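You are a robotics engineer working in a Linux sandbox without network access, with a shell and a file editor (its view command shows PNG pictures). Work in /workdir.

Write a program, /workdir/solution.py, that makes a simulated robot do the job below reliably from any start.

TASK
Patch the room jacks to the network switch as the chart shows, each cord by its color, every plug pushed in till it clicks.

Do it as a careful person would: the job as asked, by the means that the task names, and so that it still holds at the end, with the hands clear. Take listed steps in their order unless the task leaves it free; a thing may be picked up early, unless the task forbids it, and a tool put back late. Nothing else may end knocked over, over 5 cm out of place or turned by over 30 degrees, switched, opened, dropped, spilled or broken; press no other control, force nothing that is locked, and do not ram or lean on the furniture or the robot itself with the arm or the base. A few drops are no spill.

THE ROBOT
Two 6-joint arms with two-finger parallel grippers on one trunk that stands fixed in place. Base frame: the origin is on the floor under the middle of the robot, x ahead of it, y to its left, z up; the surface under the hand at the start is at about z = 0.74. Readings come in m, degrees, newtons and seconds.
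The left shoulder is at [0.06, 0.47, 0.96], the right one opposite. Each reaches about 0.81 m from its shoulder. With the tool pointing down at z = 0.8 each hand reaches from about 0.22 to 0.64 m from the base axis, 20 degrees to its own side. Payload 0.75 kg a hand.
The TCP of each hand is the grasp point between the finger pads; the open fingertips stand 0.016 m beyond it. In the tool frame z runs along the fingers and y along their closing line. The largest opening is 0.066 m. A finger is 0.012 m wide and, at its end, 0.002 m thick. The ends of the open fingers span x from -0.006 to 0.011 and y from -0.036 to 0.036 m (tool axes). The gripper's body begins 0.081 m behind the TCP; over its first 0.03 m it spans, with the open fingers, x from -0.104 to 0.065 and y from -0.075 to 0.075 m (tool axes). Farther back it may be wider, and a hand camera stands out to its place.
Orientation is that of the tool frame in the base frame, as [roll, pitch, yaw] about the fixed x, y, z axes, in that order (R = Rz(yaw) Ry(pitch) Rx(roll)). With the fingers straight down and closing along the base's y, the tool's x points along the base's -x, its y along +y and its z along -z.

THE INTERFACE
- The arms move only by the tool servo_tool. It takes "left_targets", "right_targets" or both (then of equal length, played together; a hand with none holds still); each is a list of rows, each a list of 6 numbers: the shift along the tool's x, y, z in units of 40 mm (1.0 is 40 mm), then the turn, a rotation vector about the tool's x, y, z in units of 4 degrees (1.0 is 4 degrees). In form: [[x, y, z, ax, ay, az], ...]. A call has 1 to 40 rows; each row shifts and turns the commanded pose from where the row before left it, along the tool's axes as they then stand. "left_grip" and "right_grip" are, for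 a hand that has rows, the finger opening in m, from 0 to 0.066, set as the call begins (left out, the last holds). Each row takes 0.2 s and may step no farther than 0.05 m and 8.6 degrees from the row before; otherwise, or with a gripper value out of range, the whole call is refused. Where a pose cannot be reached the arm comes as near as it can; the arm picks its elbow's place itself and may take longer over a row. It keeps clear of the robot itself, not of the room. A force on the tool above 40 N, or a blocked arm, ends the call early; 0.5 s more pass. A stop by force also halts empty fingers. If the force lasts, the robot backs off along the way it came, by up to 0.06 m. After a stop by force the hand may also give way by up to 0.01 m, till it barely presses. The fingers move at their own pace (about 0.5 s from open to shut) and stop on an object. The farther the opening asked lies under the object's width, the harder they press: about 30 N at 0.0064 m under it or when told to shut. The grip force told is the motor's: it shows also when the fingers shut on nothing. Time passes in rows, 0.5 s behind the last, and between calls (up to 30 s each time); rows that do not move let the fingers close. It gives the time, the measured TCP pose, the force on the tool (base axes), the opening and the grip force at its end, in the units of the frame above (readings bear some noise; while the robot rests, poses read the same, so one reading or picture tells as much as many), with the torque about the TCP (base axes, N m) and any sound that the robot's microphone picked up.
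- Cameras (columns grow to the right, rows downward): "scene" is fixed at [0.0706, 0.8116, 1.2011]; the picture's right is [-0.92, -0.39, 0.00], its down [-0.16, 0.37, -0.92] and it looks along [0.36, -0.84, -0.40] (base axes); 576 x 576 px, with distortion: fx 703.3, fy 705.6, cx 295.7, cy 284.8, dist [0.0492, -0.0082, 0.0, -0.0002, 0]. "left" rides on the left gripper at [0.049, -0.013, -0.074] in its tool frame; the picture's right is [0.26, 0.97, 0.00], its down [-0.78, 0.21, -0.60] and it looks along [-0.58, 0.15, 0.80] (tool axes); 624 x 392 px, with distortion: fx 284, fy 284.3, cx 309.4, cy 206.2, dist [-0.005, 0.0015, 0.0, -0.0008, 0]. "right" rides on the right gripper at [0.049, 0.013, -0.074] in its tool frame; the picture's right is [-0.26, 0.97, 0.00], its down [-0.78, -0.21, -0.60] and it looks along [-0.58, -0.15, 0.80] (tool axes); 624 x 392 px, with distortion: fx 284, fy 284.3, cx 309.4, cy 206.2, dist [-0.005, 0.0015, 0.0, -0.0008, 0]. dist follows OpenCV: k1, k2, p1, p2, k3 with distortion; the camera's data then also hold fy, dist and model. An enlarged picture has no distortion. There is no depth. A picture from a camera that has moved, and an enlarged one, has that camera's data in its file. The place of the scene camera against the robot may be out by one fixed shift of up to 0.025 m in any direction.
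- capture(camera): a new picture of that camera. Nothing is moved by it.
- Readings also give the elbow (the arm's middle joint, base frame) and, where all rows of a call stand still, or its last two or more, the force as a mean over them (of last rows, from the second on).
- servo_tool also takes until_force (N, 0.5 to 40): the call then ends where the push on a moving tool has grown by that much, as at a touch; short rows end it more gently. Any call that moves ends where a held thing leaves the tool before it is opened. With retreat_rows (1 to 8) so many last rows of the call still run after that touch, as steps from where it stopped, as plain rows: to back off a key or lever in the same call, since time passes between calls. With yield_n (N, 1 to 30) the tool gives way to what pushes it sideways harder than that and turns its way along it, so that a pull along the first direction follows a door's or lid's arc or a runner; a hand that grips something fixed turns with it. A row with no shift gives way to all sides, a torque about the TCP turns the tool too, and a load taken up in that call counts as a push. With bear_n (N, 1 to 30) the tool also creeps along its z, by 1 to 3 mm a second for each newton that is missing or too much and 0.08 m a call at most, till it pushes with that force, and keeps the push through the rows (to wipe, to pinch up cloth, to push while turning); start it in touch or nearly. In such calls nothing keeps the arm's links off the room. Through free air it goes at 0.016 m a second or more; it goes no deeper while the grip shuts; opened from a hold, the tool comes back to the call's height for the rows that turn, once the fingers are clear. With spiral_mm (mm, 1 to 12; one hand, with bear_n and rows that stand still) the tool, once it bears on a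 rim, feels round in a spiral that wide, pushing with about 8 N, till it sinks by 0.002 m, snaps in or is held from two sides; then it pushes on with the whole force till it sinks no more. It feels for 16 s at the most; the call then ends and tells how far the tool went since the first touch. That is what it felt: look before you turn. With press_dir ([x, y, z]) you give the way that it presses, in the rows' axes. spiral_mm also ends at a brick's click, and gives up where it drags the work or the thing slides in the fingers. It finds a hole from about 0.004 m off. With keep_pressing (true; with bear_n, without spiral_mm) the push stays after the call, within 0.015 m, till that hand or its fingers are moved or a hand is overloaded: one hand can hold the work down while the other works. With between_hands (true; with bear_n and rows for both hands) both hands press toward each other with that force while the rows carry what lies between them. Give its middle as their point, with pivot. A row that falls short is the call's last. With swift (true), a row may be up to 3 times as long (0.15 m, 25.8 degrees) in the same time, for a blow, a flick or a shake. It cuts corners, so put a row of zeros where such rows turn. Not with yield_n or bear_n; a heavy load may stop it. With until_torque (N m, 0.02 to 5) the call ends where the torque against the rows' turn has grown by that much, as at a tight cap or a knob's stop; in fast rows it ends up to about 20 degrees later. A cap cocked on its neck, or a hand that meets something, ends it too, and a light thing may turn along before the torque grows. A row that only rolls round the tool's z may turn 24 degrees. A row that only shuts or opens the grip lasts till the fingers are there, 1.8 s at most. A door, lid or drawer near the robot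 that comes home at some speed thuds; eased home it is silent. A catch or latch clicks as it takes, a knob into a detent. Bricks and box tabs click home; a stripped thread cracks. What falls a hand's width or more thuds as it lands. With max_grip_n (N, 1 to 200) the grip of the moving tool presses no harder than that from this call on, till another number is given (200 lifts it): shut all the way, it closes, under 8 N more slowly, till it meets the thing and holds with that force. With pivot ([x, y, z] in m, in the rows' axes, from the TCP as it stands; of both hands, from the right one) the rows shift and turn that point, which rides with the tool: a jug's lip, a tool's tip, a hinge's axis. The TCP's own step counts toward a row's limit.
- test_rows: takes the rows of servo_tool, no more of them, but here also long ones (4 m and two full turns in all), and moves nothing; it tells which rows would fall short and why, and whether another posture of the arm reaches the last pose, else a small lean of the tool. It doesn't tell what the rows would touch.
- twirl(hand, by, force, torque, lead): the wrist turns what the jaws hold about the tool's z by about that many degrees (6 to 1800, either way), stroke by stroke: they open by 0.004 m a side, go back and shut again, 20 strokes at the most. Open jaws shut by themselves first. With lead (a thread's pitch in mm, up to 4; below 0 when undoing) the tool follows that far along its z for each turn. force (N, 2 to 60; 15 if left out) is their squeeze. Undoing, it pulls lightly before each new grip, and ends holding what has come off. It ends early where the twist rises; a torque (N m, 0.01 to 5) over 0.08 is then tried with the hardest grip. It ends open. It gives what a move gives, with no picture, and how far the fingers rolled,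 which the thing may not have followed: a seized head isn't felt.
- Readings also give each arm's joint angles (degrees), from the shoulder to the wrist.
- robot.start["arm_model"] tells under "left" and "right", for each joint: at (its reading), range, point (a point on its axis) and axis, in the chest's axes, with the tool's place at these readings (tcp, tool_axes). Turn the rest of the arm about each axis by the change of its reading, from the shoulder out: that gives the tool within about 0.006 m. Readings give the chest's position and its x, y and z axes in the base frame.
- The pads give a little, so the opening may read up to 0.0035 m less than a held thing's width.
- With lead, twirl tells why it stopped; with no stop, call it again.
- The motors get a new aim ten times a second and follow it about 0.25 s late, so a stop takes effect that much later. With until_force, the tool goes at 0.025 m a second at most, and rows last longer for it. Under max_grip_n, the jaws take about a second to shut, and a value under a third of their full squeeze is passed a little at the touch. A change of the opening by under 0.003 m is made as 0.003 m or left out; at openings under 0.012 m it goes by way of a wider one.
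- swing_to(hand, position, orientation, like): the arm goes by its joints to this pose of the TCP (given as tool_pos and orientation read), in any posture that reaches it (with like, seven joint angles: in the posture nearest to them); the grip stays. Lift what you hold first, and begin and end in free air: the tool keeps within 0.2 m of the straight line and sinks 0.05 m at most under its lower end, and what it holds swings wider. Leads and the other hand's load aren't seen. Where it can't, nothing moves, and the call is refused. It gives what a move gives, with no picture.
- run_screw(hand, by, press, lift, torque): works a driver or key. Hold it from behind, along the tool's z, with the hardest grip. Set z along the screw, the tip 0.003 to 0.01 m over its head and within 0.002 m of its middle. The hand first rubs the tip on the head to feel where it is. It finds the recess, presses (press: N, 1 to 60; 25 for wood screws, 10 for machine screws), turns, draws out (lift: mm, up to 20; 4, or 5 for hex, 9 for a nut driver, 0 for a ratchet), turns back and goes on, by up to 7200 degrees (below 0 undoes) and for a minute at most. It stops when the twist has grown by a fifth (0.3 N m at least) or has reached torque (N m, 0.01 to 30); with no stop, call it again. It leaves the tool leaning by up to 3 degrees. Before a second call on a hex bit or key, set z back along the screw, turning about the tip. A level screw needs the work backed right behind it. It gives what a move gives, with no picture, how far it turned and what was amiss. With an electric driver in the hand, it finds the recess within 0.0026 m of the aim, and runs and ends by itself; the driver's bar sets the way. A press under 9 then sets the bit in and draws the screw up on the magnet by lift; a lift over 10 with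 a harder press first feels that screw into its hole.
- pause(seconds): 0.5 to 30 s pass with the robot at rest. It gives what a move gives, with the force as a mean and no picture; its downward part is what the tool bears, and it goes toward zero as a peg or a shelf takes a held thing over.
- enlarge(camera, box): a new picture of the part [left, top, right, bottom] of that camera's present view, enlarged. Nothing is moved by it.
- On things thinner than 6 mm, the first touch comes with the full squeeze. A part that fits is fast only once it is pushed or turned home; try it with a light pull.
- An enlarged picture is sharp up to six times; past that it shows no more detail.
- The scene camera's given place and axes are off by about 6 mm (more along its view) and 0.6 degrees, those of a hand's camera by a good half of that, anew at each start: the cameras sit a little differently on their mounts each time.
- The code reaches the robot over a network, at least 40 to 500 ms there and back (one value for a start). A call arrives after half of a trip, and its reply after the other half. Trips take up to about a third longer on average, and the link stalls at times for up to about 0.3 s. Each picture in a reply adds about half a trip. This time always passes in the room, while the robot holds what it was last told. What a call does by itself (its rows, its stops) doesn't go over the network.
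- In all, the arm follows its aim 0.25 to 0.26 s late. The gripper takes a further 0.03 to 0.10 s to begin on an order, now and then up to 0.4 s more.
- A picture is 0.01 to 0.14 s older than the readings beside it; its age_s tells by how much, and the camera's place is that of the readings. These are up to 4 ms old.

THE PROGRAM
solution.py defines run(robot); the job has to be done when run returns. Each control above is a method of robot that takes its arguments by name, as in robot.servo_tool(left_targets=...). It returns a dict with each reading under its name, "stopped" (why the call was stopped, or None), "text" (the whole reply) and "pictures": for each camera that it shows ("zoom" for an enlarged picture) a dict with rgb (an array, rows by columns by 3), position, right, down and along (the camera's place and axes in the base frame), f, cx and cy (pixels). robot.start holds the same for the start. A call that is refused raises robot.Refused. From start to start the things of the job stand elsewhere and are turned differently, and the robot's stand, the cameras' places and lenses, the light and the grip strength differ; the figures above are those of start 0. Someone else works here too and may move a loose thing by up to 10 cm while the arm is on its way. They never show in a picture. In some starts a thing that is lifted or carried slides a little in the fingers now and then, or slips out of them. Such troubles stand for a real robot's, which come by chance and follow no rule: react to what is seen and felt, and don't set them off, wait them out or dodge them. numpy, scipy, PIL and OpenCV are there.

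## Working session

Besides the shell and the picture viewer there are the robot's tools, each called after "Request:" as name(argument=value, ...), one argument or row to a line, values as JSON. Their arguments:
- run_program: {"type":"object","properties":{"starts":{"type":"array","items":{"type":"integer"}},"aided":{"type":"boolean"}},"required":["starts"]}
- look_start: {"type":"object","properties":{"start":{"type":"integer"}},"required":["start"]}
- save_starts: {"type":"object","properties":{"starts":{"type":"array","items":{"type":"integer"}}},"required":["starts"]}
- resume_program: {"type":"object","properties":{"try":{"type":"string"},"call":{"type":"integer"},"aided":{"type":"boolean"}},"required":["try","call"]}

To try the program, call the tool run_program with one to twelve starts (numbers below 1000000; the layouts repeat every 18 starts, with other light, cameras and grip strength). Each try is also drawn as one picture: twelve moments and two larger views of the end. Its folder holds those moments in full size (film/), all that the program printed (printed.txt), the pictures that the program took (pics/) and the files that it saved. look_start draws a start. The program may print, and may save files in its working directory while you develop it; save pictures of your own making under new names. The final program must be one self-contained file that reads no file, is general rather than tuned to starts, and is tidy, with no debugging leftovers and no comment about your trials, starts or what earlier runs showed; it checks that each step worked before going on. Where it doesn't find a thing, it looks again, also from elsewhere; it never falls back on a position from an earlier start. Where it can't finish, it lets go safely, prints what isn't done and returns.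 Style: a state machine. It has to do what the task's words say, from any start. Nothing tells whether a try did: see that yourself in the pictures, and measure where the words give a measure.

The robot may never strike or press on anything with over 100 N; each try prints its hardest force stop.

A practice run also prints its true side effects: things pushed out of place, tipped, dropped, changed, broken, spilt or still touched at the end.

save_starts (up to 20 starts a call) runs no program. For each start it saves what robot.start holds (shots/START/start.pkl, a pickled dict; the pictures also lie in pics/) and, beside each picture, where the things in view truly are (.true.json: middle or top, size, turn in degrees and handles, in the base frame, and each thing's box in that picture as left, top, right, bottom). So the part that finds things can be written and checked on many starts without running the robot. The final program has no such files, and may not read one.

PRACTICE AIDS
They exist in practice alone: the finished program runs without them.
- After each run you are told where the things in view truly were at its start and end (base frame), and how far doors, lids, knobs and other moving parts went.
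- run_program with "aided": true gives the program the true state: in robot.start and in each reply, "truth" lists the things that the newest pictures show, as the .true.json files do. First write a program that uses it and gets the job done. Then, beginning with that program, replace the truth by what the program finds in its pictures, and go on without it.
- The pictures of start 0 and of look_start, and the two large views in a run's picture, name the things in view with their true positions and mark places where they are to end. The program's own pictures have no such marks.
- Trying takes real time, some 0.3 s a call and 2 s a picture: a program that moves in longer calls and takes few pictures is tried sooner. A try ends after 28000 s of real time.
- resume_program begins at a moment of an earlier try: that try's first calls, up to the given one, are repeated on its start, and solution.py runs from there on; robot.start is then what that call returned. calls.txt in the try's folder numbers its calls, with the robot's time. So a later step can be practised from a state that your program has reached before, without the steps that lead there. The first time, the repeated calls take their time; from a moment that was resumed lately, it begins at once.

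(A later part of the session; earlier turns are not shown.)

```bash
cd /workdir && cmp solution.py runs/040_start122/solution.py && cmp solution.py runs/039_start105/solution.py && echo "same file as tried" && python3 - <<'EOF'
import cv2, glob, numpy as np, os
tiles=[]
for s in range(117,123):
    z=sorted(glob.glob(f'runs/040_start{s}/pics/*_zoom.png'), key=lambda p:int(os.path.basename(p).split('_')[0]))
    for p in z[-2:]:
        im=cv2.imread(p)[::-1,::-1]
        im=(255*(im/255.)**0.7).astype(np.uint8)
        im=cv2.resize(im,(400,251),interpolation=cv2.INTER_AREA)
        cv2.putText(im,f"{s}",(4,18),0,0.6,(255,255,255),2)
        tiles.append(im)
cv2.imwrite('tmp/m.png',np.vstack([np.hstack(tiles[i:i+4]) for i in range(0,12,4)]))
EOF
grep -h '^ *\[[0-9]*\] *!!' runs/038_start*/log.txt | sed 's/^ *\[[0-9]*\] *!! *//; s/[0-9.-]\+/N/g' | cut -c1-110 | sort | uniq -c | sort -rn | head
```

```text
same file as tried
     93 ['heard: snap']
     14 ['stopped in row N (left hand): the force on the tool passed its limit at N N (the readings are from after the
      5 ["left hand out of reach, approached as far as the arm can: row N (row N: the arm would meet the robot's body;
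      3 ['heard: snap', 'stopped in row N (left hand): the force on the tool passed its limit at N N (the readings are
      2 ['stopped in row N (right hand): the force on the tool passed its limit at N N (the readings are from after th
      1 ['stopped in row N (left hand): the held thing left the tool; the commanded pose is now the measured one']
```

View /workdir/tmp/m.png

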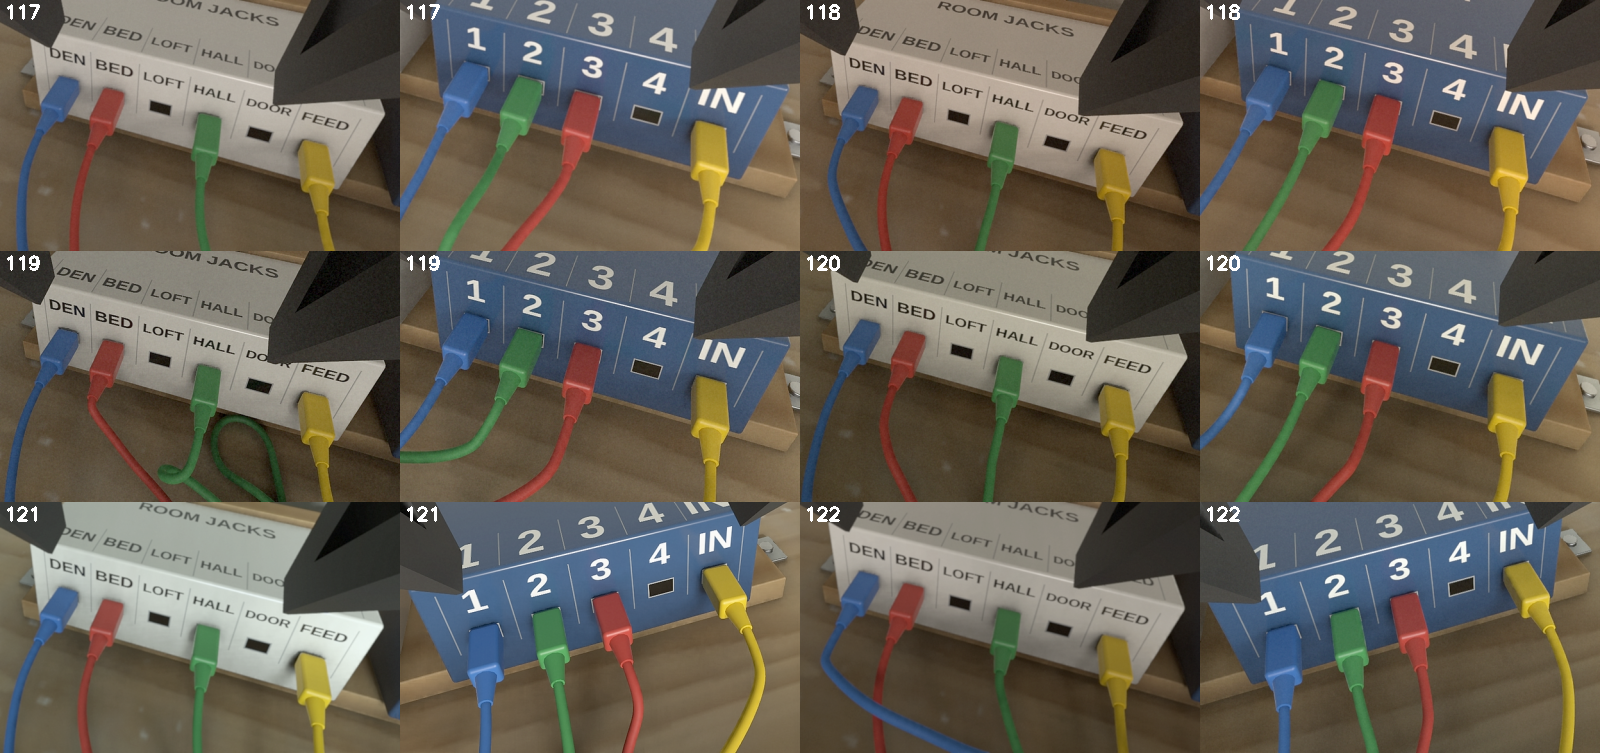

